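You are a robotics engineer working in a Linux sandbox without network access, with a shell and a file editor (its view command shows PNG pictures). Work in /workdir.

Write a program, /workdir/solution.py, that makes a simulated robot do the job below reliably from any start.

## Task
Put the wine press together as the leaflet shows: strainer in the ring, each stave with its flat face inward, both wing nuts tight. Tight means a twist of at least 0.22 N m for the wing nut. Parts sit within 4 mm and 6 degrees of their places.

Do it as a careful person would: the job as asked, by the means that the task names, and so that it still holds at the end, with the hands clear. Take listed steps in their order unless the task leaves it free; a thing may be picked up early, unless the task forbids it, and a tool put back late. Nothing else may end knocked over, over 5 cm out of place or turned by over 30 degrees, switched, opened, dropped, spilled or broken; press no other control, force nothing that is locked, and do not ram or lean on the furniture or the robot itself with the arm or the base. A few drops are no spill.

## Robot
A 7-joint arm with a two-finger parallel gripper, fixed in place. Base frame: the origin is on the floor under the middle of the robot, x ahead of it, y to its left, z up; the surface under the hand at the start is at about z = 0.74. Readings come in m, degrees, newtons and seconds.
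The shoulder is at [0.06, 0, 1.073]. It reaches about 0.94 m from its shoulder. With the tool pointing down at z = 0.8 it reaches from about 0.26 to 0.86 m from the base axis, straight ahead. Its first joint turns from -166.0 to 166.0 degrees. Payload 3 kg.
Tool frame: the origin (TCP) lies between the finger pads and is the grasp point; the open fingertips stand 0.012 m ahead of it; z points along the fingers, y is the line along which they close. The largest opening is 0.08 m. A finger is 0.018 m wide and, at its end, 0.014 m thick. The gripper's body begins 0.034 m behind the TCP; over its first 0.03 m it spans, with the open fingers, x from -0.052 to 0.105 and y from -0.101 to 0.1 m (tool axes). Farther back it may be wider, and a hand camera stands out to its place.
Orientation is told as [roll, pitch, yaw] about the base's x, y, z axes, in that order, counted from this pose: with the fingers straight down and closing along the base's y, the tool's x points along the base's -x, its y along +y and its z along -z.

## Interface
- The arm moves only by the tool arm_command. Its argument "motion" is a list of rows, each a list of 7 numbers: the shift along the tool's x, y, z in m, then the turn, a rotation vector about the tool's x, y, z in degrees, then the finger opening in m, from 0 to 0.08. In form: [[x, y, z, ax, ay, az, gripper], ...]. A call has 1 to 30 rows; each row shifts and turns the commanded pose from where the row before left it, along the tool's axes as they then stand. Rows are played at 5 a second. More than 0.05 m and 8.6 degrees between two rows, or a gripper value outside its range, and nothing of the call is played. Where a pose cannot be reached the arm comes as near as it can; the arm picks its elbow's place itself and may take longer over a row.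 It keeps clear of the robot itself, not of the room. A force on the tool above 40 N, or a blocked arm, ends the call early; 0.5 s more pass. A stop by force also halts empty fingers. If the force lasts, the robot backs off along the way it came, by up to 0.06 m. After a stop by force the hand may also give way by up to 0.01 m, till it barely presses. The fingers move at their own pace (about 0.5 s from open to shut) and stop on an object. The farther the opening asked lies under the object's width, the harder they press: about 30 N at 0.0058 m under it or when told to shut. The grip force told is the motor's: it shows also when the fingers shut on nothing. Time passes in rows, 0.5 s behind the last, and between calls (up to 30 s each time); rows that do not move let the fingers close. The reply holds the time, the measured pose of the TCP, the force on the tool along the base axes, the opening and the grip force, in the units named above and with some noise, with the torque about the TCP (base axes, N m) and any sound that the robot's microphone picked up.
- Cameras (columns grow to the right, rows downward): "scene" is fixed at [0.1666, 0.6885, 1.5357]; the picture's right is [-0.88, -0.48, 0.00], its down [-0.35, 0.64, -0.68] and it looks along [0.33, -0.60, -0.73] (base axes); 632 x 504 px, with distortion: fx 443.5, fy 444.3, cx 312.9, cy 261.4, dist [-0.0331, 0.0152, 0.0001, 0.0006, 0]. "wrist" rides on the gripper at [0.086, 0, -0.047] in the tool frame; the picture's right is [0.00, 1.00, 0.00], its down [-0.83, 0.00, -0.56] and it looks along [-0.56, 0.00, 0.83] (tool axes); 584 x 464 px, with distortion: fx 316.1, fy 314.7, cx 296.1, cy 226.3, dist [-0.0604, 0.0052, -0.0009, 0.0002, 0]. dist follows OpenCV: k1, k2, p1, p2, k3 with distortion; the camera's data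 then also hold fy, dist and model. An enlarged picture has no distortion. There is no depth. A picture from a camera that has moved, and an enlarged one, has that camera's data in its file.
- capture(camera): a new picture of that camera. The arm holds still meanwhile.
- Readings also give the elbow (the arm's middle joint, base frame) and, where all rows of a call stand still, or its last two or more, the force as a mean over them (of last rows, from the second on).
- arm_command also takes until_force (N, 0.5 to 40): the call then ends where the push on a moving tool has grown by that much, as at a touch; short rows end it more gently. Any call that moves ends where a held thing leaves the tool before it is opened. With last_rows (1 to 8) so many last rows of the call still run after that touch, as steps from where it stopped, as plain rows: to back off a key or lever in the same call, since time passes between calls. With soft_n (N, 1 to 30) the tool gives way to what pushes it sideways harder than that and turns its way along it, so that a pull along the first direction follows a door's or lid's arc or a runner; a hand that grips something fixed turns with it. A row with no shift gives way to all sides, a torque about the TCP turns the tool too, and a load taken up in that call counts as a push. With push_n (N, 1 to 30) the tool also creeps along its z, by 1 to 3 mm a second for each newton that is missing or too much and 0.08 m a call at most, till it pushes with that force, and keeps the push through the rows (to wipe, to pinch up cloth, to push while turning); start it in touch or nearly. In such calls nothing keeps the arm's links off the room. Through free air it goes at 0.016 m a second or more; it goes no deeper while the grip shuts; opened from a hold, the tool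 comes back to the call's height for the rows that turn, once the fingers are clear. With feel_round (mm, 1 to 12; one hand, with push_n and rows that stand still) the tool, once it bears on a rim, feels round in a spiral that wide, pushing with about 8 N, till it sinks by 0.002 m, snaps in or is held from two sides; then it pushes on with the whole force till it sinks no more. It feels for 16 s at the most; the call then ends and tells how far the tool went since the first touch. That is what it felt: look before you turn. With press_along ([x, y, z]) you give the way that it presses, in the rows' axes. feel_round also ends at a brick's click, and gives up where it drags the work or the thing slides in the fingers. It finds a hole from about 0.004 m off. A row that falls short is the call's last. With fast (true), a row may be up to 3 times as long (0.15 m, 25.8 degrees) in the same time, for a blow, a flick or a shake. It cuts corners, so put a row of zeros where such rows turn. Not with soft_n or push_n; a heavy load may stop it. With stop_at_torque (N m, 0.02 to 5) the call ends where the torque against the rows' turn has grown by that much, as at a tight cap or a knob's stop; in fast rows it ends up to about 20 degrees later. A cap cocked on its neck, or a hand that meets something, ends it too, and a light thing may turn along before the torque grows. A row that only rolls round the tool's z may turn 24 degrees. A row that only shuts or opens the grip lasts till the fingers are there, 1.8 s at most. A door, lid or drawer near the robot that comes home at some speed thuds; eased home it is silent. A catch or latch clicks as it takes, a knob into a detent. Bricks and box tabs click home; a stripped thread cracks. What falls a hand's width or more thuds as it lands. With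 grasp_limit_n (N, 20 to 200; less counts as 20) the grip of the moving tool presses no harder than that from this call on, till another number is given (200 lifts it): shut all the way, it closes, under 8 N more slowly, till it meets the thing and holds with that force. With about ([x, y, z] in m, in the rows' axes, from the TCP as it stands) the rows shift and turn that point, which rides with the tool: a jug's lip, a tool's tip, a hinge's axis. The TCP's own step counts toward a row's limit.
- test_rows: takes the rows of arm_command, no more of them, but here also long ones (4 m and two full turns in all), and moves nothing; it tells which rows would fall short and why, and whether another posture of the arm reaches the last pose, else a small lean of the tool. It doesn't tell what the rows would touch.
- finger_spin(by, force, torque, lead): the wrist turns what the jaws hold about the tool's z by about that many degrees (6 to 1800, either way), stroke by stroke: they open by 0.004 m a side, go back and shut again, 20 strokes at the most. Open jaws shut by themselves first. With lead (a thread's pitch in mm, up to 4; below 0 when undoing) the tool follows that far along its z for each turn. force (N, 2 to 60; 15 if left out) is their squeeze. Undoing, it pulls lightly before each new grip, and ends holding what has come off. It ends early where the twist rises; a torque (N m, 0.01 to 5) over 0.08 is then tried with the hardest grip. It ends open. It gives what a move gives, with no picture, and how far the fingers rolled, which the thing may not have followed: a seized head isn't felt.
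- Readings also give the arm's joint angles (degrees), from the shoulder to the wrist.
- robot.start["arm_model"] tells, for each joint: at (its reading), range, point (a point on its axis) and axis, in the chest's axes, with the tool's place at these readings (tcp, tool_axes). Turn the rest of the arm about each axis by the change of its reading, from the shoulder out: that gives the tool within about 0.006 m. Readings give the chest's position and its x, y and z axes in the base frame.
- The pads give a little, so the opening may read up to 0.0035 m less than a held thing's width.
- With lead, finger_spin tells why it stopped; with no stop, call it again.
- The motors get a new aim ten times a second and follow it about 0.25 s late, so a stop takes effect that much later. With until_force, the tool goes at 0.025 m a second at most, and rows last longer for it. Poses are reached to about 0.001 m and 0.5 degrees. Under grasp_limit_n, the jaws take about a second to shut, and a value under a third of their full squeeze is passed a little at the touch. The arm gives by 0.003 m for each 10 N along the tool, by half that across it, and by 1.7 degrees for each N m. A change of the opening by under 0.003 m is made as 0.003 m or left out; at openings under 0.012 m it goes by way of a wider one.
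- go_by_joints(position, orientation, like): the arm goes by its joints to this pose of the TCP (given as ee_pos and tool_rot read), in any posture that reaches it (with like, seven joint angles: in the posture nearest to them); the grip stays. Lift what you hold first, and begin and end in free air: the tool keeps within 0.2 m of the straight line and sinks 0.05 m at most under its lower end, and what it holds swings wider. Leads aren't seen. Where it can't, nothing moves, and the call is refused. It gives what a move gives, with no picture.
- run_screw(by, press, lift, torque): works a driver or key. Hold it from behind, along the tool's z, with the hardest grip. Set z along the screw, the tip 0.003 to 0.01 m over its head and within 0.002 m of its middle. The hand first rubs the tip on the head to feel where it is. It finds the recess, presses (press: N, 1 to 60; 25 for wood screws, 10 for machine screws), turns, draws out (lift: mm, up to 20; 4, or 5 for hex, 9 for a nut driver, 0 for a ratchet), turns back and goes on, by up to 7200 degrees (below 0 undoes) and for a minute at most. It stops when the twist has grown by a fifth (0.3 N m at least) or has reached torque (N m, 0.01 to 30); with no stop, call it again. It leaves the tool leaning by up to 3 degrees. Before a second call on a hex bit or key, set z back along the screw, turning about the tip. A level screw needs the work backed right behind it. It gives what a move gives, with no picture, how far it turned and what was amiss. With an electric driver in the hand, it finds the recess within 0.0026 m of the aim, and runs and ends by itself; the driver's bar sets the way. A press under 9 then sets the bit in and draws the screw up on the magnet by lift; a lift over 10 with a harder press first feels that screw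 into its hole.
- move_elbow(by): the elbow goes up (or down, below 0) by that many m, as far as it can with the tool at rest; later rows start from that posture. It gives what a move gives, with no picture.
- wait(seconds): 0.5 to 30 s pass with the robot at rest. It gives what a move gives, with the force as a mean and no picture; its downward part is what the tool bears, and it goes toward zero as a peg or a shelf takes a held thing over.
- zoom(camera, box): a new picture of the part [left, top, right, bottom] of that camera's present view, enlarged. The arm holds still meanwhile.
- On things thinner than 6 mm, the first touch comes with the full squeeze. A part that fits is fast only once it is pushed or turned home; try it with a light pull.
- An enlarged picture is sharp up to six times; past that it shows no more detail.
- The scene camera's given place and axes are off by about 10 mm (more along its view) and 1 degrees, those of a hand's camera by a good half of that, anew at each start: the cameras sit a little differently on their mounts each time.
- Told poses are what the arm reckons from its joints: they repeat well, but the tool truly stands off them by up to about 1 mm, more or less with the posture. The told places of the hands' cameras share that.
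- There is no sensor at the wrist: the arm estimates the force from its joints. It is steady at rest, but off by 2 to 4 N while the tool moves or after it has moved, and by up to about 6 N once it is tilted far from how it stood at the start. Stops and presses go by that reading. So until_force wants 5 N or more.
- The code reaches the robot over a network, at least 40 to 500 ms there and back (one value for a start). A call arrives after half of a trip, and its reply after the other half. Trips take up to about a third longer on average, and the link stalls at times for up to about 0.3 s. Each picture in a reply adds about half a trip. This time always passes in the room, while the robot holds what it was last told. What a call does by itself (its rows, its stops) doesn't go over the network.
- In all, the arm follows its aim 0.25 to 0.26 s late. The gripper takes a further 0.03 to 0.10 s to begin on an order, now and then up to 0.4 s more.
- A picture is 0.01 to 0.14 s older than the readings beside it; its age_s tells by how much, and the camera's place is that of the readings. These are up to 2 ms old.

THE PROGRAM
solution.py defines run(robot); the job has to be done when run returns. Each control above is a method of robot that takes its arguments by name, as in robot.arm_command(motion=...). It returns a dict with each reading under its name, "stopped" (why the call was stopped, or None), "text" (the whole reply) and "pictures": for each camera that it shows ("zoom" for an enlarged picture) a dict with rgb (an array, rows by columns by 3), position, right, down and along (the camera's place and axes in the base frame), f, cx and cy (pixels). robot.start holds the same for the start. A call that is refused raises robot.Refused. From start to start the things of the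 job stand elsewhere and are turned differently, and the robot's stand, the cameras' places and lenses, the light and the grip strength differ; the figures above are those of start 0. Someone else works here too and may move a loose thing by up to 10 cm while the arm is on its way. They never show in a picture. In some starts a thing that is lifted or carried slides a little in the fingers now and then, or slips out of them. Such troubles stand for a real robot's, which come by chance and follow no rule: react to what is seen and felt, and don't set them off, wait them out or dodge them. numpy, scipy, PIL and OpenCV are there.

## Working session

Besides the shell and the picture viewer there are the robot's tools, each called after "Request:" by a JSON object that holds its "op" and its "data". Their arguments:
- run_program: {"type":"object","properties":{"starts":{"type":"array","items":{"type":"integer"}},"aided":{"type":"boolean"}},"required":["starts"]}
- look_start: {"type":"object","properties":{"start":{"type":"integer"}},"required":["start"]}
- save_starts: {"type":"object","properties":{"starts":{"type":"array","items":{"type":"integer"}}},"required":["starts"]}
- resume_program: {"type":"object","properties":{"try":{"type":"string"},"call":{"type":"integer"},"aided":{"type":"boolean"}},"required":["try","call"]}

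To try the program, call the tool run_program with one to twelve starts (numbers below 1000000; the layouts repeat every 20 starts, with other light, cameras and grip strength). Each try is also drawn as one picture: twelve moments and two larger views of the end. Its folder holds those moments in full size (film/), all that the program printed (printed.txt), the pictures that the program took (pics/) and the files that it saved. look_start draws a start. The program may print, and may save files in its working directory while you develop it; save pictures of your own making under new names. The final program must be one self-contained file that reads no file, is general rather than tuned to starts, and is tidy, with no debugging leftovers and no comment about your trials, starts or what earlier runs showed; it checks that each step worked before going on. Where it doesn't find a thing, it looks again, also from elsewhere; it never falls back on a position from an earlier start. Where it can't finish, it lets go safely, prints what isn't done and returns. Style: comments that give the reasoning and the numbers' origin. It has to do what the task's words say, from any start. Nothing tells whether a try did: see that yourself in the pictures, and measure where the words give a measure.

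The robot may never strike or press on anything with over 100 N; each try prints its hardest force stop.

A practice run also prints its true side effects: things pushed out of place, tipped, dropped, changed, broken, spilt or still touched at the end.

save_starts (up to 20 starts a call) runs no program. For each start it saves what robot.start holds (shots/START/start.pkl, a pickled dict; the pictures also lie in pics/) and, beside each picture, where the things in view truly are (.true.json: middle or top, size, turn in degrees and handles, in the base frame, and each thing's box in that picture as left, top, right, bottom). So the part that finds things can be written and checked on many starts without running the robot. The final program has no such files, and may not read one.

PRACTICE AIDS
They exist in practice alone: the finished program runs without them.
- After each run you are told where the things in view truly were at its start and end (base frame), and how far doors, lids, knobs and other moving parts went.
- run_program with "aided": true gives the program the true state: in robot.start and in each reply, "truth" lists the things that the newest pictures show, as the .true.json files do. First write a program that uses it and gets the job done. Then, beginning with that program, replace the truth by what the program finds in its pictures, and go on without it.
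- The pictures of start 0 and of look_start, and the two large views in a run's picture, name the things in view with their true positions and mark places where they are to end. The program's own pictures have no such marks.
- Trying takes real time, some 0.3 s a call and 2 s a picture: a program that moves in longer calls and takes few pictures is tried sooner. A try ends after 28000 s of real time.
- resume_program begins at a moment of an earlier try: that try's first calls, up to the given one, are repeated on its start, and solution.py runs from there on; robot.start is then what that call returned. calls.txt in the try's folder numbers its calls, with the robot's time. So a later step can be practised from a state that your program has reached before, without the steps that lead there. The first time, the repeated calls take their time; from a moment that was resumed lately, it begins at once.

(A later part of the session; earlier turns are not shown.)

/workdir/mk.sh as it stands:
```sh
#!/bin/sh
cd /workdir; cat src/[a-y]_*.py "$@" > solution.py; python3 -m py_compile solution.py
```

```bash
cd /workdir; cat src/d_bench.py
```

```text
# ------------------------------------------------------------- what is on the table

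class Part:
    """A thing and where it is believed to be.  rests are the ways in which it can lie on the
    table, each with the height of the section that shows best from above."""

    def __init__(self, name, shapes, colour=None, period=0, rests=(), blind=0.0):
        self.name, self.shapes, self.round = name, shapes, shapes in (HOOP, STRAINER, STUD)
        self.points = surface(shapes)
        self.middle = (self.points.min(0) + self.points.max(0)) / 2
        self.size = norm(self.points - self.middle).max()
        self.rests = [(rest, Stencil(place(shapes, rest), height, colour, period, blind)) for rest, height in rests]
        self.pose = None
        self.carrier = None   # the part that it sits in
        self.lost = False     # it fell, and its pose is only where it began to

    def body(self):
        return place(self.shapes, self.pose)

    def cloud(self):
        return apply(self.pose, self.points)

    def centre(self):
        return apply(self.pose, self.middle)

    def root(self):
        return self.carrier.root() if self.carrier else self


def copies(part, count):
    return [copy.copy(part) for _ in range(count)]


def bodies(parts):
    return [item for part in parts for item in part.body()]


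def resting(shapes, pose):
    """A pose with the same turn in which a part lies on the plane z = 0, with its middle over the origin."""
    points = surface(shapes)
    middle = apply(pose, (points.min(0) + points.max(0)) / 2)
    return shift(-middle[0], -middle[1], -apply(pose, points)[:, 2].min()) @ pose


STANDING = np.eye(4)
# A nut lies on its hub with the wings in the air, or is tipped onto them, or stands.
NUT_RESTS = [(resting(NUT, turn(x=90)), HUB_RADIUS), (resting(NUT, turn(x=118)), 0.007), (STANDING, 0.0115)]
STAVE_RESTS = [(resting(STAVE, turn(x=roll) @ turn(y=90)), 0.006) for roll in (0, 180, 90, -90)]

# How far a thing may be off when a fit begins: a shift and a turn in level axes.
ROUGH = [0.004, 0.004, 0.0007, 0, 0, 4]   # after a stencil's match
NEAR = [0.0015, 0.0015, 0.0007, 0, 0, 1.5]   # when it has been measured before
SURE = 0.45   # agreement; a true fit gives 0.6 to 1, and a model laid on bare table 0.1 to 0.25


class Bench:
    """Finds and measures the things on the table, and keeps the hand clear of them."""

    def __init__(self, arm):
        self.arm = arm
        self.table = 0.74   # as the task tells it; the calibration measures it
        self.tallest = STUD_TOP   # of all that has stood on it
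        self.tint = None    # the table's chroma
        self.spots = []     # the points from which all of the table can be seen
        self.pan = Part("pan", PAN, "red", 180, [(STANDING, PAN_FLOOR - 0.001)], blind=RING_OUT)
        self.ring = Part("ring", RING, "steel", 0, [(STANDING, RING_HEIGHT - 0.001)])
        self.strainer = Part("strainer", STRAINER, "steel", 0, [(STANDING, 0.003)])
        self.rack = Part("rack", RACK, "wood", 180, [(STANDING, RACK_TOP - 0.001)])
        self.hoop = Part("hoop", HOOP, "red", 0, [(STANDING, HOOP_HEIGHT / 2)])
        self.crossbar = Part("crossbar", CROSSBAR, "red", 180, [(STANDING, BAR_TOP - 0.001)], blind=0.02)
        self.nuts = copies(Part("wing nut", NUT, "steel", 360, NUT_RESTS), 2)
        self.staves = copies(Part("stave", STAVE, "wood", 180, STAVE_RESTS), 12)
        self.studs = copies(Part("stud", STUD), 2)
        self.loose = [self.pan, self.rack, self.crossbar, self.hoop, self.ring, self.strainer, *self.nuts]
        self.held, self.grasp = None, None   # the part in the fingers, and its pose in the tool

    def known(self, *but):
        if self.held:
            self.held.pose = self.arm.pose @ self.grasp
        return [part for part in self.loose + self.staves + self.studs if part.pose is not None and part not in but]

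    def family(self, part):
        """A part and all that sits in it."""
        return [part] + [member for other in self.known() if other.carrier is part for member in self.family(other)]

    def put(self, part, pose):
        """Believe a part to be elsewhere, with all that sits in it."""
        for member in self.family(part)[1:]:
            member.pose = pose @ inv(part.pose) @ member.pose
        part.pose = pose

    # -- clearance

    def room(self, points, *but):
        """The least distance from points to the known things, up to 15 mm."""
        least = 0.015
        for part in self.known(self.held, *but):
            if part.lost:
                continue
            near = points[norm(points - part.centre()) < part.size + max(least, 0)]
            if len(near):
                least = min(least, distance(near, part.body()).min())
        return least

    def outline(self, tool):
        """Points all over the hand and its load."""
        points = hand_points(self.arm.opening if self.held is None else round(self.arm.width, 3))
        if self.held:
            points = np.vstack([points, apply(self.grasp, self.held.points)])
        return apply(tool, points)

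    def ceiling(self):
        """Above this height nothing is in the way, wherever someone may have pushed it."""
        for part in self.known(self.held):
            self.tallest = max(self.tallest, 0 if part.lost else part.cloud()[:, 2].max() - self.table)
        return self.table + self.tallest + 0.015

    def aloft(self, tool):
        """The pose over another in which the hand and its load are above the ceiling."""
        return raised(tool, tool[2, 3] + max(0, self.ceiling() - self.outline(tool)[:, 2].min()))

    def descend(self, tool, force=6.0):
        """Go straight to a pose, briskly while there is room and then by feel; True at a touch."""
        def roomy(pose):
            points = self.outline(pose)
            return points[:, 2].min() > self.table + 0.012 and self.room(points) > 0.008

        way = line(self.arm.aim, tool, 0.007)
        free = list(itertools.takewhile(roomy, way))
        # At 0.11 m a second even a blow against something unforeseen stays well under 100 N.
        if len(free) == len(way):
            self.arm.go(tool, pace=0.022)
            return False
        if len(free) > 3:
            self.arm.go(free[-2], pace=0.022)
        return self.arm.feel(tool, force)

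    def travel(self, goal):
        """Up, round the base above everything, and down to a pose."""
        arm = self.arm
        hang = max(pose[2, 3] - self.outline(pose)[:, 2].min() for pose in [arm.aim, *arc(arm.aim, goal)])
        start, end = (raised(pose, max(pose[2, 3], self.ceiling() + hang)) for pose in (arm.aim, goal))
        # A row of rest at the corner keeps the lagging arm from cutting it.
        rise = line(arm.aim, start) + [start] if start[2, 3] > arm.aim[2, 3] + 0.002 else []
        if not arm.follow(rise + arc(start, end), must=False) or arm.is_twisted():
            arm.follow(line(arm.aim, raised(arm.aim, self.ceiling() + hang + 0.05)), must=False)
            if arm.pose[2, 3] < self.ceiling() + hang - 0.01:
                raise Trouble("the arm cannot rise")
            arm.untwist(raised(end, max(end[2, 3], self.ceiling() + hang + 0.05)))
            arm.go(end)
        if end[2, 3] > goal[2, 3] + 0.002 and self.descend(goal):
            raise Trouble("the hand met something on its way down")

    def crowding(self, tool, opening, but):
        """A cost for coming near things with the hand; it is infinite under 1.5 mm."""
        points = apply(tool, hand_points(opening))
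        room = self.room(points, *but)
        if room < 0.0015 or points[:, 2].min() < self.table + 0.001:
            return np.inf
        # The leaflet and other things stand behind the parts, so out there the hand keeps inward.
        farthest = norm((points - SHOULDER)[:, :2]).max()
        return 10 * (1 - room / 0.015) ** 2 + 60 * max(0, farthest - 0.72)

    def choose(self, options, *but):
        """The cheapest of some (cost, opening, legs, ...) that is all in reach and clear.  A leg is a
        list of tool poses, which the hand enters from above and then goes through in straight lines."""
        options, ratings = list(options), {}

        def rate(measure, tool, *more):
            key = (tool.round(4) + 0.0).tobytes(), measure, more
            if key not in ratings:
                ratings[key] = measure(tool, *more)
            return ratings[key]

        def detour(tool):
            return 0.03 * turning(self.arm.aim, tool)

        def is_clear(leg, opening):
            way = [pose for pair in zip([self.aloft(leg[0]), *leg], leg) for pose in line(*pair, 0.01)]
            return all(rate(self.crowding, pose, opening, but) < np.inf for pose in way[::-1])

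        # Clearance takes long to work out, so it is added only to the options that lead so far.
        queue = [(cost + sum(rate(strain, pose) for leg in legs for pose in leg) + rate(detour, legs[0][0]), 0, i)
                 for i, (cost, _, legs, *_) in enumerate(options)]
        heapq.heapify(queue)
        asked = 0
        while queue and queue[0][0] < np.inf and asked < 30:
            total, done, i = heapq.heappop(queue)
            _, opening, legs, *_ = options[i]
            poses = [pose for leg in legs for pose in leg]
            if done < len(poses):
                heapq.heappush(queue, (total + rate(self.crowding, poses[-1 - done], opening, but), done + 1, i))
            elif all(is_clear(leg, opening) for leg in legs):
                if self.arm.reaches([p for pair in zip([self.arm.aim, *poses], poses) for p in arc(*pair)]):
                    return options[i]
                asked += 1
        raise Stuck("no pose of the hand is both in reach and clear")

    # -- looking

    def look_at(self, point, yaw=None, pitch=34, height=0.0):
        """Bring a point into the middle of the picture, from as low as is safe."""
        options = []
        for tilt in (pitch, pitch - 15, pitch - 30, pitch + 15):
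            low = self.ceiling() - self.outline(hand_down([0, 0, 0], 0, tilt))[:, 2].min()
            for turned in range(-180, 180, 30):
                way = turned + (bearing(point - SHOULDER) if yaw is None else yaw)
                cost = 0.5 * abs(tilt - pitch) + (0 if yaw is None else 0.5 * abs(turned))
                options.append((cost, self.arm.opening, [[self.arm.view(point, way, tilt, max(low, height))]]))
        self.travel(self.choose(options)[2][0][0])
        self.arm.rest()

    def picture_of(self, part, margin=0.008):
        self.known()
        points = part.cloud()[::3]
        return self.arm.picture(np.vstack([points + margin * d for d in (*np.eye(3), *-np.eye(3))]))

    def fitted(self, part, pose, spread, picture, frame=None):
        """(agreement, pose) for a part near some pose."""
        frame = level(apply(pose, part.middle), yaw_of(pose)) if frame is None else frame
        others = bodies(self.known(*self.family(part)))
        others += moved(bodies(self.family(part)[1:]), pose @ inv(part.pose)) if part.pose is not None else []
        motion, share = fit([picture], place(part.shapes, pose), frame, np.multiply(spread, [1] * 5 + [not part.round]),
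                            others)
        return share, motion @ pose

    def measure(self, part, spread, picture=None, frame=None):
        """Fit a part to a picture; it is moved only if the picture bears it out."""
        picture = picture or self.picture_of(part, 0.005 + 2 * max(spread[:3]))
        share, pose = self.fitted(part, part.pose, spread, picture, frame)
        if share > SURE:
            self.put(part, pose)
        return share > SURE

    def guesses(self, part, picture, centre, radius):
        """(score, pose) for what looks like a part in a picture and lies clear of the other parts."""
        found = [(score, spot @ rest) for rest, stencil in part.rests
                 for score, spot in stencil.matches(picture, self.tint, centre, radius) if score > 0.25]
        twins = [other.centre() for other in self.known(part) if other.shapes is part.shapes]
        larger = [other for other in self.known(*self.family(part)) if other.size > part.size and other is not self.held]
        return sorted([(score, pose) for score, pose in found
                       if all(norm(apply(pose, part.middle) - twin) > 0.012 for twin in twins)
                       and all(norm((apply(pose, part.middle) - other.centre())[:2]) > 0.4 * other.size
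                               for other in larger)], key=lambda guess: -guess[0])

    def identify(self, part, pose, spread=ROUGH):
        """Look closely where a part seems to be; True if it is there."""
        self.put(part, pose)
        self.fill_rack()
        self.look_at(part.centre())
        picture = self.picture_of(part, 0.03)
        trials = [(0, pose)]
        for _, guess in self.guesses(part, picture, np.r_[part.centre()[:2], self.table], 0.03):
            if part is self.pan:
                guess = self.with_spout(guess, picture)
            elif part is self.rack:
                guess = min(guess, guess @ turn(z=180), key=lambda T: abs(wrap(yaw_of(T) - yaw_of(pose))))
            # The stencils do not tell the ring's slots, nor which end of a stave is which.
            for yaw in {"ring": (0, 10, 20), "stave": (0, 180)}.get(part.name, (0,)):
                trials.append(self.fitted(part, swung(guess, apply(guess, part.middle), yaw),
                                          self.play_of(part, guess, spread), picture))
        share, pose = max(trials, key=lambda trial: trial[0])
        self.put(part, pose)
        if share > SURE:
            part.lost = False
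        return share > SURE

    @staticmethod
    def play_of(part, pose, spread):
        """A lying nut can rock on its hub, and a stave has play in its hole."""
        if part.shapes is NUT:
            return np.add(spread, [0, 0, -0.0004, 2, 7, 2] if lean_of(pose) > 45 else [0, 0, -0.0004, 0, 0, 4])
        return np.add(spread, [0, 0, 0, 1, 1, 0]) if part.shapes is STAVE else spread

    def with_spout(self, pose, picture):
        """Of the pan's two ways round, the one that has red paint where the spout belongs."""
        def paint(way):
            patch = apply(way, SPOUT + np.stack(np.meshgrid([-0.004, 0, 0.004], [-0.01, -0.005, 0], [0]), -1)[:, :, 0])
            return material("red", chroma(picture.sample(picture.project(patch))) - self.tint).mean()
        return max(pose, pose @ turn(z=180), key=paint)

    def overview(self, spot):
        """A wide picture from half a metre over a point of the table."""
        self.look_at(spot, bearing(spot - SHOULDER), height=self.table + 0.42)
        return self.arm.picture()

    def find(self, part, spread=ROUGH):
        """Measure a part: where it was, else round there, else anywhere on the table."""
        before = part.pose
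        if before is not None and not part.lost and self.identify(part, before, spread):
            return
        spots = self.spots
        if before is not None:
            near = np.r_[part.centre()[:2], self.table]
            spots = [near] + sorted(spots, key=lambda spot: norm(spot - near))
        for spot in spots:
            for _, pose in self.guesses(part, self.overview(spot), spot, 0.42)[:3]:
                if part is self.rack and before is not None and abs(wrap(yaw_of(pose) - yaw_of(before))) > 90:
                    pose = pose @ turn(z=180)   # the rack is alike both ways round, but its staves are not
                if norm(at(pose)[:2] - SHOULDER[:2]) < 0.9 and self.identify(part, pose, spread):
                    return
        if before is not None:
            self.put(part, before)
        raise Trouble(f"the {part.name} is nowhere to be seen")

    def review(self):
        """Check the tall things in view before the hand goes down among them.  False if one had been
        moved, and the arm has gone to look for it."""
        picture = self.arm.picture()
        for part in (self.pan, self.rack, self.crossbar):
            if part in self.known(self.held) and part.carrier is None:
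                in_view = picture.inside(picture.project(part.cloud()), 10).mean() > 0.8
                if in_view and self.fitted(part, part.pose, NEAR, picture)[0] < SURE:
                    before = part.pose
                    self.find(part)
                    if norm(part.cloud() - apply(before, part.points)).max() > 0.004:
                        return False
        return True

    # -- first steps

    def survey(self):
        """Look over the table and note where the parts seem to be.  The fixed camera is too coarse
        for them, but it is aimed at the work place."""
        scene = Picture(self.arm.robot.start["pictures"]["scene"])
        middle = bearing(apply(scene.pose, [0, 0, (self.table - scene.eye[2]) / scene.pose[2, 2]]) - SHOULDER)
        # A picture spans 70 degrees of the arm's round, so that these overlap by half.
        self.spots = [np.r_[(SHOULDER + 0.54 * heading(np.clip(middle + side, -150, 150)))[:2], self.table]
                      for side in (-36, 0, 36, 72, -72)]
        views = [(self.overview(spot), spot) for spot in self.spots[:3]]
        flats = [flat_view(picture, spot, 0.15, 0.01) for picture, spot in views]
        self.tint = np.median(np.vstack([colours[seen] for colours, seen, _ in flats]), 0)
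        for part in self.loose:
            found = [guess for picture, spot in views for guess in self.guesses(part, picture, spot, 0.42)[:1]]
            part.pose = max(found, key=lambda guess: guess[0], default=(0, None))[1]
        self.fill_rack()

    def calibrate(self):
        """The camera sits some millimetres off its told place.  The ring has sharp edges, and seen
        from all sides it has to be in one place, which tells that error and the table's height."""
        unknown = [0.004, 0.004, 0.004, 0.7, 0.7, 3]
        self.find(self.ring, unknown)
        pictures, poses = [], []
        for yaw, pitch in ((-80, -5), (0, 45), (20, -10), (95, 0), (180, 0)):
            self.look_at(self.ring.centre(), bearing(self.ring.centre() - SHOULDER) + yaw, pitch)
            picture = self.picture_of(self.ring, 0.015)
            share, pose = self.fitted(self.ring, self.ring.pose, unknown, picture)
            if share > 0.7:
                pictures.append(picture)
                poses.append(pose)
        if len(pictures) < 4:
            raise Trouble("the ring was not to be seen from enough sides")
        correction, pose, wander = solve_camera(pictures, RING, poses, self.table)
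        if wander > 0.001:
            raise Trouble("the ring did not stay where it was")
        self.arm.correction, self.ring.pose, self.table = correction, pose, pose[2, 3]
        self.arm.match_frames(pictures)
        for part in self.loose:
            if part.pose is not None:
                self.put(part, shift(z=self.table - part.cloud()[:, 2].min()) @ part.pose)

    def fill_rack(self):
        for stave, hole in zip(self.staves, RACK_HOLES):
            if self.rack.pose is not None and stave.pose is None:
                stave.pose, stave.carrier = self.rack.pose @ hole, self.rack

    def count_staves(self):
        """Find the rack, and see from the side which way the staves in it face."""
        self.find(self.rack)
        ways = [yaw_of(self.rack.pose) + side for side in (90, -90)]
        self.look_at(self.rack.centre() + UP * 0.06,
                     min(ways, key=lambda way: abs(wrap(way - bearing(self.rack.centre() - SHOULDER) - 20))), 10)
        picture = self.picture_of(self.rack, 0.06)
        leads = np.array([self.lead_of_other_face(stave, picture) for stave in self.staves])
        for stave, lead in zip(self.staves, leads):
            if lead + leads.mean() > 0:   # where one is hard to make out, its fellows speak for it
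                stave.pose = stave.pose @ turn(z=180)

    def lead_of_other_face(self, stave, picture):
        """How much better a stave fits a picture when it is turned about."""
        spread = [0.0007, 0.0007, 0.0005, 0.7, 0.7, 1]
        this, other = (self.fitted(stave, stave.pose @ turn(z=yaw), spread, picture)[0] for yaw in (0, 180))
        return other - this
```

```bash
cd /workdir; cat src/e_handler.py src/g_job.py
```

```text
# ------------------------------------------------------------------- pick and place

class Seat:
    """Where a part is to go.

    poses are in the carrier's axes, or in the base frame if there is none, and any of them will do.
    entry is how far above its seat the part meets the rim that guides it.  drops are the heights at
    which it may be let go, and twist is how far it has to be turned clockwise before that.  vantage
    is the step of the tool that brings the seat into sight where the part hides it."""

    def __init__(self, carrier, poses, entry=0.0, drops=(0.0,), twist=0, costs=None, vantage=(0, 0, 0)):
        self.carrier, self.poses, self.entry, self.drops, self.twist = carrier, poses, entry, drops, twist
        self.costs, self.vantage = costs or [0] * len(poses), shift(*vantage)

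    def placed(self, pose):
        return self.carrier.pose @ pose if self.carrier else pose

    def ways(self, grasp):
        """(cost, legs, seat pose, drop) for each way to set in a part that is held so."""
        for (pose, cost), drop in itertools.product(zip(self.poses, self.costs), self.drops):
            goal = self.placed(pose)
            tool = shift(z=drop) @ goal @ inv(grasp)
            if tool[2, 2] > -0.45:
                continue
            turned = [swung(tool, at(goal), -angle) for angle in range(self.twist, 0, -25)]
            yield cost + 500 * drop, [[tool, *turned[::-1]]], pose, drop

    def miss(self, part):
        """The shift from the nearest seat pose to a part, and the angle between the two."""
        errors = [(part.centre() - apply(self.placed(pose), part.middle), as_step(inv(self.placed(pose)) @ part.pose))
                  for pose in self.poses]
        return min(((gap, norm(d[3:5] if part.round else d[3:])) for gap, d in errors),
                   key=lambda error: norm(error[0]) + 0.001 * error[1])


def turns(pose, period):
    return [pose @ turn(z=yaw) for yaw in range(0, 360, period)]


# A grip is (cost, opening, width of the part, tool pose in the part's axes).

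def wall_grips(radius, width, top):
    """On a ring's wall, between two slots.  It takes 10 mm of wall to keep the far side from sagging."""
    return [(abs(pitch), width + 0.014, width,
             turn(z=angle) @ hand_down([radius, 0, top + FINGERTIP - 0.01], yaw, pitch))
            for angle in range(15, 360, 30) for yaw in (90, -90) for pitch in (0, 12)]


def stave_grip(yaw, pitch, depth):
    """The fingertips' lowest corner is depth under the top, and the pads' middle on the stave's axis."""
    hand = hand_down([0, 0, 0], yaw, pitch)
    corner = FINGERTIP * np.cos(np.radians(pitch)) + 0.009 * abs(np.sin(np.radians(pitch)))
    return shift(*-0.006 * hand[:2, 2], STAVE_LENGTH - depth + corner) @ hand


RING_GRIPS = wall_grips((RING_IN + RING_OUT) / 2, RING_OUT - RING_IN, RING_HEIGHT)
HOOP_GRIPS = wall_grips((HOOP_IN + HOOP_OUT) / 2, HOOP_OUT - HOOP_IN, HOOP_HEIGHT)
STRAINER_GRIPS = [(0, 0.035, 0.018, hand_down([0, 0, KNOB_TOP - 0.005], yaw, pitch))
                  for yaw in range(0, 360, 30) for pitch in (0, -12, 12, 25)]
CROSSBAR_GRIPS = [(0, 0.04, 0.02, hand_down([0, 0, HANDLE_HEIGHT], yaw, pitch)) for yaw in (0, 180) for pitch in (0, -8, 8)]
# Across its thickness, above the step, a stave can be set in between its neighbours.  Across its
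# width, the fingers have to stay above them.
STAVE_GRIPS = [(cost + 0.1 * abs(pitch), width + 0.008, width, stave_grip(yaw + half, pitch, depth))
               for cost, width, yaw, depth in ((0, 0.01, 90, 0.013), (12, 0.0238, 0, 0.016), (20, 0.0238, 0, 0.009))
               for half in (0, 180) for pitch in range(-60, 61, 10)]

IN_HAND = [0.0015, 0.0007, 0.002, 1.5, 2.5, 1.5]   # how far a part may shift and turn in the fingers
# Where to try when a part lands on the rim of its seat.  The seats take a part from about 1.3 mm off.
SEARCH = [np.zeros(3)] * 2 + [radius * heading(angle) for radius in (0.0012, 0.0024) for angle in (0, 180, 60, 240, 120, 300)]


class Handler(Bench):
    """Takes parts, carries them, and sets them in by sight and by feel."""

    def __init__(self, arm):
        super().__init__(arm)
        self.hold_width = 0.0
        self.vacated = []   # spots of the table that parts were taken from

    def is_vacant(self, spot, radius):
        disc = spot + UP * 0.015 + np.vstack([r * heading(np.arange(0, 360, 15)) for r in steps(0, radius, 0.01)])
        return self.room(disc) > 0.012

    def sight(self, part):
        """Measure a part from where the hand is; False if it is not there."""
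        before = part.pose
        spread = NEAR if part.carrier else np.multiply(NEAR, [2, 2, 1, 1, 1, 2])
        if not self.measure(part, self.play_of(part, before, spread)):
            return False
        # The ring has 1.5 mm of play in the pan; what has moved it farther has moved the whole press.
        return part is not self.ring or part.carrier is None or norm((at(part.pose) - at(self.pan.pose))[:2]) < 0.003

    def take(self, part, grips, seat):
        """Pick a part up, in a grip with which it can be set into a seat."""
        if part.pose is None or part.lost:
            self.find(part)
        for _ in range(4):
            options = []
            for grip in grips:
                tool = part.pose @ grip[3]
                if tool[2, 2] < -0.45:
                    leg = [tool @ shift(z=-0.08), tool]
                    options += [(grip[0] + cost, grip[1], [leg, *legs], grip) for cost, legs, *_ in seat.ways(inv(grip[3]))]
            _, self.arm.opening, ((approach, _), *_), (_, _, width, hold) = self.choose(options, part)
            self.travel(self.aloft(approach))
            self.arm.rest()
            here, before = self.arm.aim, part.pose
            if not self.review():
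                continue
            if self.arm.aim is not here:
                self.travel(here)
                self.arm.rest()
            if not self.sight(part):
                self.find(part.root())
            elif norm(part.cloud() - apply(before, part.points)).max() < 0.006:
                break
        else:
            raise Trouble(f"the {part.name} is not where it seems to be")
        if any(self.descend(part.pose @ hold @ shift(z=-back)) for back in (0.08, 0.035)):
            raise Trouble(f"the hand met something on its way to the {part.name}")
        self.arm.rest()
        if not self.sight(part):
            raise Trouble(f"the {part.name} is no longer where it was")
        tool = part.pose @ hold
        self.arm.go(tool @ shift(z=-0.028))
        if self.descend(tool) and norm(at(self.arm.pose) - at(tool)) > 0.002:
            raise Trouble(f"the hand met something on its way to the {part.name}")
        self.arm.grip(0.0)
        # The pads give, so that the opening may read up to 3.5 mm under the width.
        if not width - 0.0035 < self.arm.width < width + 0.0035:
            self.arm.grip(width + 0.008)
            raise Trouble(f"the fingers did not close on the {part.name}")
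        self.held, self.grasp, self.hold_width = part, inv(self.arm.pose) @ part.pose, self.arm.width
        # The fingers centre the part between them.
        self.grasp = shift(y=-apply(self.grasp, at(hold))[1]) @ self.grasp
        part.carrier = None
        if part.size > 0.04 and part.shapes is not STAVE:
            self.vacated.append(np.r_[part.centre()[:2], self.table])
        self.arm.go(raised(self.arm.aim, self.arm.aim[2, 3] + 0.024), pace=0.012)

    def check_hold(self):
        """See how the part hangs in the fingers now."""
        part = self.held
        if self.arm.width < 0.002:
            raise Trouble(f"the {part.name} has slipped out of the fingers")
        picture = self.picture_of(part, 0.012)
        # The pads lie flat on a stave, so that it can only slide and pivot between them.
        spread = np.multiply(IN_HAND, [1, 1, 1, 0.15, 1, 0.15] if part.shapes is STAVE else 1)
        trials = [self.fitted(part, part.pose, spread, picture, self.arm.pose)]
        for pivot in (0, 10, -10, 20, -20):
            if max(share for share, _ in trials) < 0.7:
                trials.append(self.fitted(part, self.arm.pose @ turn(y=pivot) @ self.grasp,
                                          spread * [3, 1, 3, 2, 2, 1], picture, self.arm.pose))
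        share, pose = max(trials, key=lambda trial: trial[0])
        if share > SURE:
            self.grasp = inv(self.arm.pose) @ pose
        self.known()

    def bring(self, seat):
        """Carry the held part over its seat and measure both; returns the seat pose and the drop."""
        for _ in range(4):
            _, _, ((tool, *_),), pose, drop = self.choose((cost, round(self.hold_width + 0.006, 3), *more)
                                                          for cost, *more in seat.ways(self.grasp))
            self.travel(self.aloft(tool @ seat.vantage))
            self.arm.rest()
            self.check_hold()
            here = self.arm.aim
            if not self.review():
                continue
            if self.arm.aim is not here:
                self.travel(here)
                self.arm.rest()
            if seat.carrier is None or self.sight(seat.carrier):
                return pose, drop
            self.find(seat.carrier.root())
        raise Trouble(f"the {seat.carrier.name} is not where it seems to be")

    def set_in(self, seat, holds=None):
        """Lower the held part into its seat, trying round about if it lands on the rim.  holds is
        the test of whether it is in, where its height does not tell."""
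        pose, drop = self.bring(seat)
        part = self.held

        def tool_at(height, offset=(0, 0, 0)):
            goal = seat.placed(pose)
            if part.round:
                goal = goal @ turn(z=yaw_of(inv(goal) @ self.arm.pose @ self.grasp))
            return shift(*offset) @ shift(z=height) @ goal @ inv(self.grasp)

        for offset in SEARCH:
            # From just over the rim both are measured again, in the posture that counts.
            hover = tool_at(seat.entry + 0.007) @ seat.vantage
            self.arm.go(raised(tool_at(0) if hover[2, 3] > self.arm.aim[2, 3] else hover,
                               max(hover[2, 3], self.arm.aim[2, 3])))
            if self.descend(hover):
                raise Trouble(f"the {part.name} met something on its way down")
            self.arm.rest()
            self.check_hold()
            if seat.carrier and not self.sight(seat.carrier):
                raise Trouble(f"the {seat.carrier.name} is no longer where it was")
            self.arm.go(raised(tool_at(0, offset), self.arm.aim[2, 3] - 0.003))
            self.descend(tool_at(drop or -0.002, offset))
            height = self.arm.pose[2, 3] - tool_at(0)[2, 3]
            if drop + 0.002 < height < seat.entry - 0.004:   # past the rim, and held up by friction
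                self.arm.feel(tool_at(drop or -0.002, offset), 10)
            self.arm.rest()
            if holds:
                if holds(height):
                    return
            else:
                self.check_hold()   # on a rim it may have given way in the fingers
                gap, angle = seat.miss(part)
                if gap[2] < max(drop + 0.003, seat.entry / 2) and angle < 5:
                    return
            self.arm.go(raised(self.arm.aim, max(self.arm.aim[2, 3] + 0.005, tool_at(seat.entry + 0.005)[2, 3])),
                        pace=0.01)
        raise Trouble(f"the {part.name} does not go in")

    def let_go(self, clear=0.007):
        """Open the fingers just clear of the part and back away from it."""
        part = self.held
        self.known()
        self.held = None
        self.arm.grip(round(self.hold_width + clear, 3))
        self.arm.go(raised(self.arm.aim, self.arm.aim[2, 3] + 0.03), pace=0.015)
        return part

    def recover(self):
        """After a trouble: note what has fallen, and get clear of whatever was touched."""
        self.arm.rest()
        if self.held and self.arm.width < 0.002:
            part, self.held = self.held, None
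            part.pose, part.lost = level([*at(self.arm.pose)[:2], self.table]) @ part.rests[0][0], True
        self.arm.play(line(self.arm.aim, raised(self.arm.aim, self.arm.aim[2, 3] + 0.03), 0.01))

    def press(self, point, depth, force):
        """Push down on a point with the shut fingertips, by depth at most."""
        tips = [hand_down(point, yaw, pitch) @ shift(z=-FINGERTIP) for yaw in range(0, 360, 15) for pitch in (0, 10, -10)]
        _, self.arm.opening, ((above,),) = self.choose((0, 0.0, [[shift(z=0.006) @ tip]]) for tip in tips)
        self.travel(above)
        self.arm.feel(shift(z=-0.006 - depth) @ above, force)
        self.arm.go(above)


# -------------------------------------------------------------------------- the job

# The task allows 4 mm and 6 degrees; a margin is kept for the error of measuring.
GAP_ALLOWED, ANGLE_ALLOWED = 0.003, 4.5


class Job(NutFitter):

    def __init__(self, arm):
        super().__init__(arm)
        ring, pan = self.ring, self.pan
        self.seats = {
            ring: Seat(pan, turns(shift(z=PAN_FLOOR), 30), PAN_RIM - PAN_FLOOR, (0.0, 0.005)),
            self.strainer: Seat(ring, turns(STANDING, 30), RING_HEIGHT),
            self.hoop: Seat(ring, turns(shift(z=SLOT_FLOOR + HOOP_STEP), 30), STAVE_LENGTH - HOOP_STEP, (0.009,)),
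            self.crossbar: Seat(pan, turns(shift(z=POST_SHOULDER - BAR_BOTTOM), 180), STUD_TOP - POST_SHOULDER,
                                vantage=(0.05, 0.04, -0.04))}
        self.slots = [Seat(ring, [slot], RING_HEIGHT - SLOT_FLOOR, (0.0, 0.004, 0.008, 0.0115)) for slot in SLOTS]

    def get_bearings(self):
        if not self.spots:
            self.survey()
        self.calibrate()
        self.find(self.pan)
        for stud, x in zip(self.studs, (POST_X, -POST_X)):
            stud.pose, stud.carrier = self.pan.pose @ shift(x, 0, STUD_TOP), self.pan
        self.count_staves()

    def inspect(self, part, seat):
        """Measure a part that was let go in its seat; returns its shift and angle from there."""
        seated = min(map(seat.placed, seat.poses), key=lambda pose: norm(as_step(inv(pose) @ part.pose)[3:]))
        self.arm.go(raised(self.arm.aim, self.arm.aim[2, 3] + 0.02))
        self.arm.rest()
        picture = self.picture_of(part, 0.012)
        share, pose = max((self.fitted(part, pose, [0.001, 0.001, 0.002, 1.5, 1.5, 1.5], picture)
                           for pose in (seated, shift(z=0.006) @ seated)), key=lambda trial: trial[0])
        if share < SURE:
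            part.lost = True
            raise Trouble(f"the {part.name} is not to be seen in its place")
        part.pose = pose
        return seat.miss(part)

    def mount(self, part, grips, seat):
        if self.held is not part:
            self.take(part, grips, seat)
        self.set_in(seat)
        self.let_go()
        for _ in range(5):
            gap, angle = self.inspect(part, seat)
            if norm(gap) < GAP_ALLOWED and angle < ANGLE_ALLOWED:
                part.carrier = seat.carrier
                return
            if not 0.001 < gap[2] < seat.entry:
                break
            # It hangs on its way down, and is pressed where it stands highest.
            points = part.cloud()
            top = apply(part.pose, [0, 0, STAVE_LENGTH]) if part.shapes is STAVE else points[points[:, 2].argmax()]
            self.press(top, gap[2] + 0.004, 10)
        raise Trouble(f"the {part.name} does not sit in its place")

    def mount_stave(self, seat):
        spare = [stave for stave in self.staves if stave.carrier is not self.ring]
        stave = self.held or max(spare, key=lambda stave: (stave.carrier is None, norm(stave.centre() - SHOULDER)))
        self.mount(stave, STAVE_GRIPS, seat)

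    def steps(self):
        def mounting(part, grips):
            return part.name, functools.partial(self.mount, part, grips, self.seats[part])

        return [("finding the parts", self.get_bearings),
                mounting(self.ring, RING_GRIPS), mounting(self.strainer, STRAINER_GRIPS),
                *[(f"stave {i + 1}", functools.partial(self.mount_stave, slot)) for i, slot in enumerate(self.slots)],
                mounting(self.hoop, HOOP_GRIPS), mounting(self.crossbar, CROSSBAR_GRIPS),
                *[(f"wing nut {i + 1}", functools.partial(self.fit_nut, stud)) for i, stud in enumerate(self.studs)]]

    def persist(self, name, action):
        """Do a step, and again from what is then seen if it goes wrong; False if it never works."""
        for _ in range(4):
            try:
                action()
                return True
            except (Trouble, self.arm.robot.Refused) as trouble:
                print(f"{name}: {trouble}")
                self.recover()
        return False
```

```bash
cd /workdir; cat src/f_nuts.py; cat dev/dbg.py dev/e5.py dev/e7.py dev/ed.py dev/lib.py; grep -n UNTWIST runs/022*/log.txt
```

```text
# ------------------------------------------------------------------------ wing nuts

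THREAD_PITCH = 0.00125   # an 8 mm thread
TIGHT = 0.36             # N m; 0.22 is asked, and the arm's estimate may be off by 0.1
WEDGE_FORCE = 20         # N, the softest grip there is; behind the wings it makes 0.5 to 0.6 N m

# Across the wings' tips, from any side.  The pads' ends pass the tips' middle by 5 mm, or by less
# where the table is in the way.
NUT_GRIPS = [(cost, 0.058, 2 * WING_REACH, hand_down([0, 0, WING_MIDDLE], yaw, pitch) @ shift(z=-back))
             for cost, back in ((0, 0.0065), (6, 0.009), (15, 0.011)) for yaw in (90, -90)
             for pitch in range(-120, 121, 10)]


def crank_pose(hub, angle, yaw, side, wrist):
    """The pose in which one finger of the open hand bears on the wing that points along angle.

    hub is the point of the stud's axis at the fingertip's height.  The hand keeps its yaw, and the
    wrist stays where it is, a level offset from the axis, so that only the finger circles."""
    half = np.array([0.00875, 0.00675, 0])   # of the fingertip's section
    along, ahead = heading(angle - yaw), heading(angle - yaw - 90)
    # The fingertip's leading corner pushes 17 mm from the axis.  It changes over to the next
    # corner a little before the wing is parallel to the side between them.
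    corner = half * np.tanh(3 * heading(angle - yaw - 100))
    middle = (0.017 - corner @ along) * along - (WING_HALF + half @ np.abs(ahead)) * ahead
    tip = hub + apply(turn(z=yaw), middle)
    back = hub + wrist + UP * (WRIST + FINGERTIP) - tip
    lean = np.degrees(np.cross(UP, back / norm(back)))
    return shift(*tip) @ turn(*lean) @ hand_down([0, 0, 0], yaw) @ shift(0, -side * (0.04 + half[1]), -FINGERTIP)


class NutFitter(Handler):
    """The crossbar's handle leaves the hand a third of a turn at most.  So a nut is started on its
    stud in the fingers, run down with one fingertip, and tightened in the fingers again."""

    def sight(self, part):
        if part in self.studs:   # alone it has too few edges to be told from its own thread
            return super().sight(self.crossbar) and self.measure(part, [0.001, 0.001, 0, 0, 0, 0])
        seen = super().sight(part)
        if part in self.nuts and lean_of(part.pose) > 45:
            # However it has rocked, the fingers take it level, or the lower one would meet the table.
            part.pose = part.pose @ turn(z=np.degrees(np.arctan(-part.pose[2, 0] / part.pose[2, 1])))
        return seen

    def stand_up(self, nut):
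        """Set a lying nut down so nearly upright that it falls on its base: from 30 degrees it does.
        Where the arm cannot do that, lay it down elsewhere for another go."""
        own = np.r_[nut.centre()[:2], self.table]
        leaning = {lean: resting(NUT, turn(x=lean)) for lean in (15, -15, 28, -28, 90, -90)}
        poses, costs = [], []
        for spot in [own] + [spot for spot in self.vacated if self.is_vacant(spot, 0.05)]:
            for yaw, lean in itertools.product(range(0, 360, 30), leaning):
                poses.append(level(spot, yaw) @ leaning[lean])
                costs.append((100 if abs(lean) == 90 else 0.3 * abs(lean)) + 5 * (spot is not own)
                             + 100 * (abs(lean) == 90 and spot is own))
        seat = Seat(None, poses, costs=costs)
        if self.held is not nut:
            self.take(nut, NUT_GRIPS, seat)
        self.set_in(seat)
        self.let_go(0.012)
        self.find(nut)

    def start_nut(self, nut, stud):
        seat = Seat(stud, turns(shift(z=-0.003), 15), 0.003, twist=50)
        for _ in range(4):
            if self.held is nut and any(seat.ways(self.grasp)) or self.held is None and lean_of(nut.pose) < 20:
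                break
            self.stand_up(nut)
        if self.held is not nut:
            self.take(nut, NUT_GRIPS, seat)
        self.set_in(seat, lambda height: height < 0.0025 and self.thread_takes(seat.twist))
        self.let_go(0.012)
        nut.carrier = stud

    def thread_takes(self, twist):
        """Turn the held nut with a light push; True if it then withstands a light pull."""
        pushed, axis = shift(z=-0.0008) @ self.arm.aim, at(self.arm.pose @ self.grasp)
        turned = [swung(pushed, axis, -angle) for angle in np.linspace(0, twist, 11)[1:]]
        if not self.arm.play(turned):
            raise Trouble("the wing nut would not turn")
        self.arm.rest()
        height = self.arm.pose[2, 3]
        self.arm.play(line(self.arm.aim, shift(z=0.005) @ self.arm.aim, 0.001), until_force=5)
        self.arm.rest()
        if self.arm.pose[2, 3] - height > 0.0025:
            self.arm.go(raised(self.arm.aim, height + 0.008))
            self.arm.go(raised(pushed, height + 0.008))
            return False
        self.arm.go(raised(self.arm.aim, height))
        return True

    def see_nut(self, nut, stud, yaw):
        """Measure a nut on its stud, with the wings near yaw; returns the gap under it."""
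        self.arm.opening = 0.08
        self.look_at(at(stud.pose), None, 15)
        if not self.sight(self.crossbar):
            self.find(self.pan)
        nut.pose = level([*at(stud.pose)[:2], nut.pose[2, 3]], yaw)
        picture = self.picture_of(nut, 0.015)
        share, pose = max((self.fitted(nut, nut.pose @ turn(z=more), [0.001, 0.001, 0.0015, 0, 0, 12], picture)
                           for more in (0, -30, 30, 60, -60, 90)), key=lambda trial: trial[0])
        if share < SURE:
            nut.carrier, nut.lost = None, True
            raise Trouble("the wing nut is not on its stud")
        nut.pose = pose
        return pose[2, 3] - self.crossbar.pose[2, 3] - BAR_TOP

    def crank(self, nut, angle):
        """Push a wing round by an angle; False if it met resistance before that."""
        def pose(turned, setting):
            hub = at(nut.pose) + UP * (0.0155 - THREAD_PITCH * max(turned, 0) / 360)
            return crank_pose(hub, yaw_of(nut.pose) - turned, *setting)

        outward = bearing(nut.centre() - self.pan.centre())
        # The last turn is the lowest, where the handle is most in the way.
        options = [(100 * norm(wrist), 0.08, [[pose(angle - back, setting) for back in range(360, 0, -45)]], setting)
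                   for yaw in range(0, 360, 15) for side in (1, -1)
                   for wrist in [apply(turn(z=outward), [out, across, 0]) for out in (0.03, 0.06, 0, -0.04, -0.08)
                                 for across in (0, 0.06, -0.06, 0.12, -0.12)]
                   for setting in [(outward + yaw, side, wrist)]]
        _, self.arm.opening, _, setting = self.choose(options, nut, nut.carrier, self.pan)
        first = pose(-35, setting)   # well behind the wing
        self.travel(shift(z=0.02) @ first)
        if self.arm.feel(first):
            raise Trouble("the finger did not get in behind the wing")
        turned = np.arange(-20, angle + 20, 20)
        poses = [pose(t, setting) for t in turned]
        done = self.arm.play(poses, until_force=9)
        self.arm.go(raised(self.arm.aim, self.arm.aim[2, 3] + 0.02))
        reached = turned[np.argmin([norm((at(p) - at(self.arm.pose))[:2]) for p in poses])]
        return done, yaw_of(nut.pose) - reached

    def tighten(self, nut):
        """Shut the fingers aslant behind the wings, which drives them on by up to 20 degrees; returns
        the torque that took.  The arm is at rest meanwhile, when its reading is at its best."""
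        options = []
        for half, lean, way in itertools.product((0, 180), range(0, 48, 8), range(0, 360, 30)):
            # From 32 degrees behind, the fingers' edges meet the wings just inside their tips.  A
            # leaning finger is broader.
            hand = turn(*lean * heading(way)) @ hand_down([0, 0, 0], yaw_of(nut.pose) + half - 90 + 32 + 0.4 * lean)
            tool = shift(*at(nut.pose) + 0.016 * UP) @ hand @ shift(z=-0.004)
            options.append((0.2 * lean, 0.054, [[tool @ shift(z=-0.07), tool]]))
        _, opening, ((approach, tool),) = self.choose(options, nut)
        self.arm.opening = opening
        self.travel(approach)
        if self.descend(tool):
            self.arm.play(line(self.arm.aim, approach, 0.01))
            raise Trouble("the fingers did not get round the wing nut")
        torques = []
        for width, limit in ((opening, 200), (0.0, WEDGE_FORCE), (opening, 200)):
            self.arm.grip(width, limit)
            self.arm.rest()
            torques.append(self.arm.reply["ft_torque"][2])
        self.arm.go(approach, pace=0.015)
        return torques[1] - (torques[0] + torques[2]) / 2

    def fit_nut(self, stud):
        nut = next((nut for nut in self.nuts if nut.carrier is stud), None)
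        if nut is None:
            nut = self.held or next(nut for nut in self.nuts if nut.carrier is None)
            if self.held is None:
                self.find(nut)
            self.start_nut(nut, stud)
        yaw, loose = yaw_of(nut.pose), True
        for _ in range(16):
            gap = self.see_nut(nut, stud, yaw)
            if loose or gap > 0.0015:
                loose, yaw = self.crank(nut, 360 * np.clip(gap / THREAD_PITCH + 1, 2, 4))
            else:
                torque = self.tighten(nut)
                if torque > TIGHT:
                    return
                loose, yaw = torque < 0.08, yaw_of(nut.pose) - 15
        raise Trouble("the wing nut does not get tight")


# ---- development only
import pickle, time, traceback
np.set_printoptions(precision=4,suppress=True,linewidth=200)
SHOTS=[]; LOG=open('log.txt','w'); CUR={}
def log(*t):
    a=CUR.get('arm'); print(f"{a.reply['time']:6.1f}" if a else '',*t,file=LOG,flush=True)
def rgb(pic): return np.clip(np.exp(pic.log)-16,0,255).astype(np.uint8)[:,:,::-1].copy()
def draw(pic,body,others=(),im=None,col=None):
    im=rgb(pic) if im is None else im
    if not body: return im
    e=Edges(pic,body,others)
    if len(e.points)==0: return im
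    limit=max(1.0,0.00035/pic.pixel_size(e.points[0]));o,f=e.nearest(2.5*limit)
    for u,ok in zip(e.pixels,f&(abs(o)<limit)): cv2.circle(im,tuple((u*16).astype(int)),18,col or ((0,255,0) if ok else (255,0,255)),-1,cv2.LINE_AA,4)
    return im
def snap(name,pic,body=(),others=()):
    n=f'{len(SHOTS):03d}_{name.replace(" ","")}'; cv2.imwrite(n+'.jpg',draw(pic,body,others),[1,85]);SHOTS.append(name); return n
def state(a):
    l=a.reply; return f"p {at(a.pose)} pol {polar(a.pose)[3:].round(0)} F {l['contact_force']} T {l['ft_torque']} w {l['gripper_width']} {(l['stopped'] or '')[:50]}"
def say(a,*t): log(*t,'|',state(a))
def P(T): return f'[{at(T).round(4)} yaw {yaw_of(T):.1f} lean {lean_of(T):.1f}]'
def D(A,B):
    d=as_step(inv(A)@B); return f'{((at(B)-at(A))*1e3).round(1)}{d[3:].round(1)}'
def wrapm(cls,name,after):
    f=getattr(cls,name)
    def g(self,*a,**k):
        t=time.time()
        try: r=f(self,*a,**k)
        except Trouble as e: log('!!',name,e); raise
        after(self,r,time.time()-t,*a,**k); return r
    setattr(cls,name,g)
_init=Arm.__init__
def _i(self,robot): _init(self,robot); CUR['arm']=self
Arm.__init__=_i
_pic=Arm.picture
def _p(self,points=None):
    p=_pic(self,points); CUR['n']=CUR.get('n',0)+1; p.n=CUR['n']; return p
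Arm.picture=_p
FITS=[]
def _fit(self,r,dt,part,pose,spread,picture,frame=None):
    others=bodies(self.known(*self.family(part)))+(moved(bodies(self.family(part)[1:]),r[1]@inv(part.pose)) if part.pose is not None else [])
    n=snap(part.name,picture,place(part.shapes,r[1]),others) if not CUR.get('quiet') or r[0]<.6 else ''
    FITS.append((picture.n,part.name,r[1],r[0],self.arm.correction,self.arm.pose,self.arm.width,part is self.held,[(o.name,o.pose) for o in self.known(part)]))
    log('  fit',n,'pic',picture.n,'HELD' if part is self.held else '',round(r[0],2),D(pose,r[1]),P(r[1]))
wrapm(Bench,'fitted',_fit)
wrapm(Bench,'choose',lambda s,r,dt,*a,**k: log('  choose',f'{dt:.1f}s cost {r[0]:.0f} open {r[1]:.3f}',[polar(l[-1])[[1,3,4,5]].round(2).tolist() for l in r[2]]))
wrapm(Arm,'feel',lambda s,r,dt,pose,*a,**k: say(s,'  feel',r,'left',((at(pose)-at(s.pose))*1e3).round(1)))
wrapm(Arm,'grip',lambda s,r,dt,o,*a: say(s,'  grip',o,s.reply['finger_force']))
wrapm(Arm,'untwist',lambda s,r,dt,g: say(s,'  UNTWIST',D(g,s.pose),s.reply['joint angles']))
for _n in ('crank','tighten','see_nut','stand_up','thread_takes','recover','find','take','bring','set_in','let_go','calibrate','survey','count_staves','press','inspect','review'):
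    for _c in (Bench,Handler,NutFitter,Job):
        if _n in _c.__dict__: wrapm(_c,_n,lambda s,r,dt,*a,_n=_n,**k: log(_n,getattr(a[0],'name','') if a else '',f'{dt:.0f}s',r if _n in('inspect','review','crank','tighten','see_nut','thread_takes') else ''))
def dump(): pickle.dump(FITS,open('fits.pkl','wb'))
_play=Arm.play
def _pl(self,poses,**k):
    r=_play(self,poses,**k)
    if not r and not (k.get('until_force')==6): say(self,'  STOP',len(poses),k)
    if 'heard' in self.reply['text'] or 'sound' in self.reply['text']: log('  SOUND',[l for l in self.reply['text'].split('\n') if 'heard' in l or 'sound' in l])
    return r
Arm.play=_pl
SKIP=('ring','strainer','stave','hoop')
def run(robot):
    j=Job(Arm(robot)); t=time.time()
    try:
        for name,action in j.steps():
            if any(name.startswith(k) for k in SKIP): continue
            log('=====',name)
            if not j.persist(name,action):
                print('FAILED',name)
                if j.held or name.startswith('find'): break
    except Exception: print(traceback.format_exc()[-700:])
    dump(); print('real',round(time.time()-t))

def run(robot):
    import json
    j=Job(Arm(robot)); a=j.arm; rng=np.random.default_rng(int(1000*robot.start['ee_pos'][2])); out=[]
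    try:
        j.get_bearings()
        for k in range(4):
            spare=[s for s in j.staves if not s.lost]
            s=spare[rng.integers(len(spare))]
            try:
                j.take(s,STAVE_GRIPS,j.slots[k])
                top=raised(a.aim,a.aim[2,3]+[0.18,0.18,0.1,0.18][k]); way=line(a.aim,top)+[top]
                more=arc(top,raised(level(at(j.pan.pose))@shift(z=top[2,3]-.74)@turn(y=180)@turn(z=90),top[2,3]))
                n=len(way)+[1,2,0,0][k]-(k==2)*2; way=(way+more)[:n+3]
                rows=a.rows(way)
                for r in rows[n-1:]: r[6]=0.03
                a.note(robot.arm_command(motion=rows)); a.aim=a.pose; a.opening=0.03
                j.held=None; s.lost=True; s.carrier=None
            except Trouble as e: print(e); j.recover(); continue
            c=j.rack.centre()*[1,1,0]+[0,0,j.table]
            j.overview(c); r=robot.capture(camera='wrist'); CUR['n']+=1
            print(k,[(t['centre'],t['yaw'],t['tilt']) for t in r['truth'] if 'oak' in t['name'] and (abs(t['centre'][2]-.798)>.002 or t['tilt']>3)] if 'truth' in r else '')
            for yaw,pitch in ((None,34),(bearing(c-SHOULDER)+100,0),(bearing(c-SHOULDER)-20,0)):
                j.look_at(c,yaw,pitch); p=a.picture(c+np.array([[.16,.16,0],[-.16,.16,0],[.16,-.16,0],[-.16,-.16,0]]))
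                snap(f'drop{k}',p); out.append((k,p.n,a.correction,a.pose,j.rack.pose,j.tint,j.table,r.get('truth')))
    except Exception: print(traceback.format_exc()[-700:])
    pickle.dump(out,open('drops.pkl','wb')); dump()
import os
os.chdir('/workdir')
def sub(f,a,b):
    s=open(f).read(); assert s.count(a)>=1,(f,a); open(f,'w').write(s.replace(a,b,1))
def span(f,a,b,new):
    s=open(f).read(); i=s.index(a); j=s.index(b,i) if b else len(s); open(f,'w').write(s[:i]+new+s[j:])
A,B,C,D,E_,F,G=['src/'+n for n in ('a_geometry.py','b_vision.py','c_arm.py','d_bench.py','e_handler.py','f_nuts.py','g_job.py')]
import glob,pickle,json,sys,os
sys.path.insert(0,'/workdir')
from mont import mont
for f in sorted(glob.glob('/workdir/src/[a-y]_*.py')): exec(compile(open(f).read(),f,'exec'))
np.set_printoptions(precision=4,suppress=True,linewidth=200)
def rgb(pic): return np.clip(np.exp(pic.log)-16,0,255).astype(np.uint8)[:,:,::-1].copy()
def draw(pic,body,others=(),im=None,col=None):
    im=rgb(pic) if im is None else im; e=Edges(pic,body,others)
    if len(e.points)==0: return im
    limit=max(1.0,0.00035/pic.pixel_size(e.points[0]));o,f=e.nearest(2.5*limit)
    for u,ok in zip(e.pixels,f&(abs(o)<limit)): cv2.circle(im,tuple((u*16).astype(int)),18,col or ((0,255,0) if ok else (255,0,255)),-1,cv2.LINE_AA,4)
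    return im
def loadpic(path,corr=None):
    d=json.load(open(path[:-4]+'.json'));d['rgb']=cv2.imread(path)[:,:,::-1]; return Picture(d,corr)
SH={'pan':PAN,'ring':RING,'strainer':STRAINER,'rack':RACK,'hoop':HOOP,'crossbar':CROSSBAR,'wing nut':NUT,'stave':STAVE,'stud':STUD}
class Run:
    def __init__(s,name):
        s.dir=glob.glob(f'/workdir/runs/{name}*')[0]; s.fits=pickle.load(open(s.dir+'/fits.pkl','rb'))
        s.files=[f for f in sorted(glob.glob(s.dir+'/pics/*.png'),key=lambda f:int(f.split('/')[-1].split('_')[0])) if '/000_' not in f and 'scene' not in f]
    def get(s,n,name=None):
        f=[f for f in s.fits if f[0]==n and name in(None,f[1])][-1]
        pic=loadpic(s.files[n-1],f[4]); pic.screen=place(hand_shapes(f[6])[:4],f[5]); pic.tool=f[5]
        return pic,f[2],[i for nm,T in f[8] for i in place(SH[nm],T)]
runs/022_start12/log.txt:19:  67.8   UNTWIST [-0.1  0.3  0.5][-0.1  0.3  0.1] [58.0, -11.6, -29.3, 139.2, -7.4, 50.9, -174.1] | p [0.469  0.2199 1.0136] pol [180.  -0.  -0.] F [0.9, 0.3, 0.9] T [-0.01, 0.12, 0.08] w 0.0801 
runs/022_start12/log.txt:77: 178.1   UNTWIST [-0.3  0.3 -0.2][-0.1  0.1  0.1] [-17.5, 8.9, -8.0, 116.2, 1.7, 55.1, 22.2] | p [ 0.5837 -0.2457  1.0137] pol [-23.   0.   0.] F [-1.0, -1.3, 0.4] T [0.01, 0.02, -0.01] w 0.0304 
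```

```bash
cd /workdir; sed -i "s/^SKIP=.*/SKIP=()/" dev/e5.py; ./mk.sh dev/dbg.py dev/e5.py; python3 -c "
from PIL import Image
import glob
print(glob.glob('start0/pics/*'))"
```

```text
['start0/pics/000_scene.png', 'start0/pics/000_wrist.json', 'start0/pics/000_scene.json', 'start0/pics/000_wrist.png']
```

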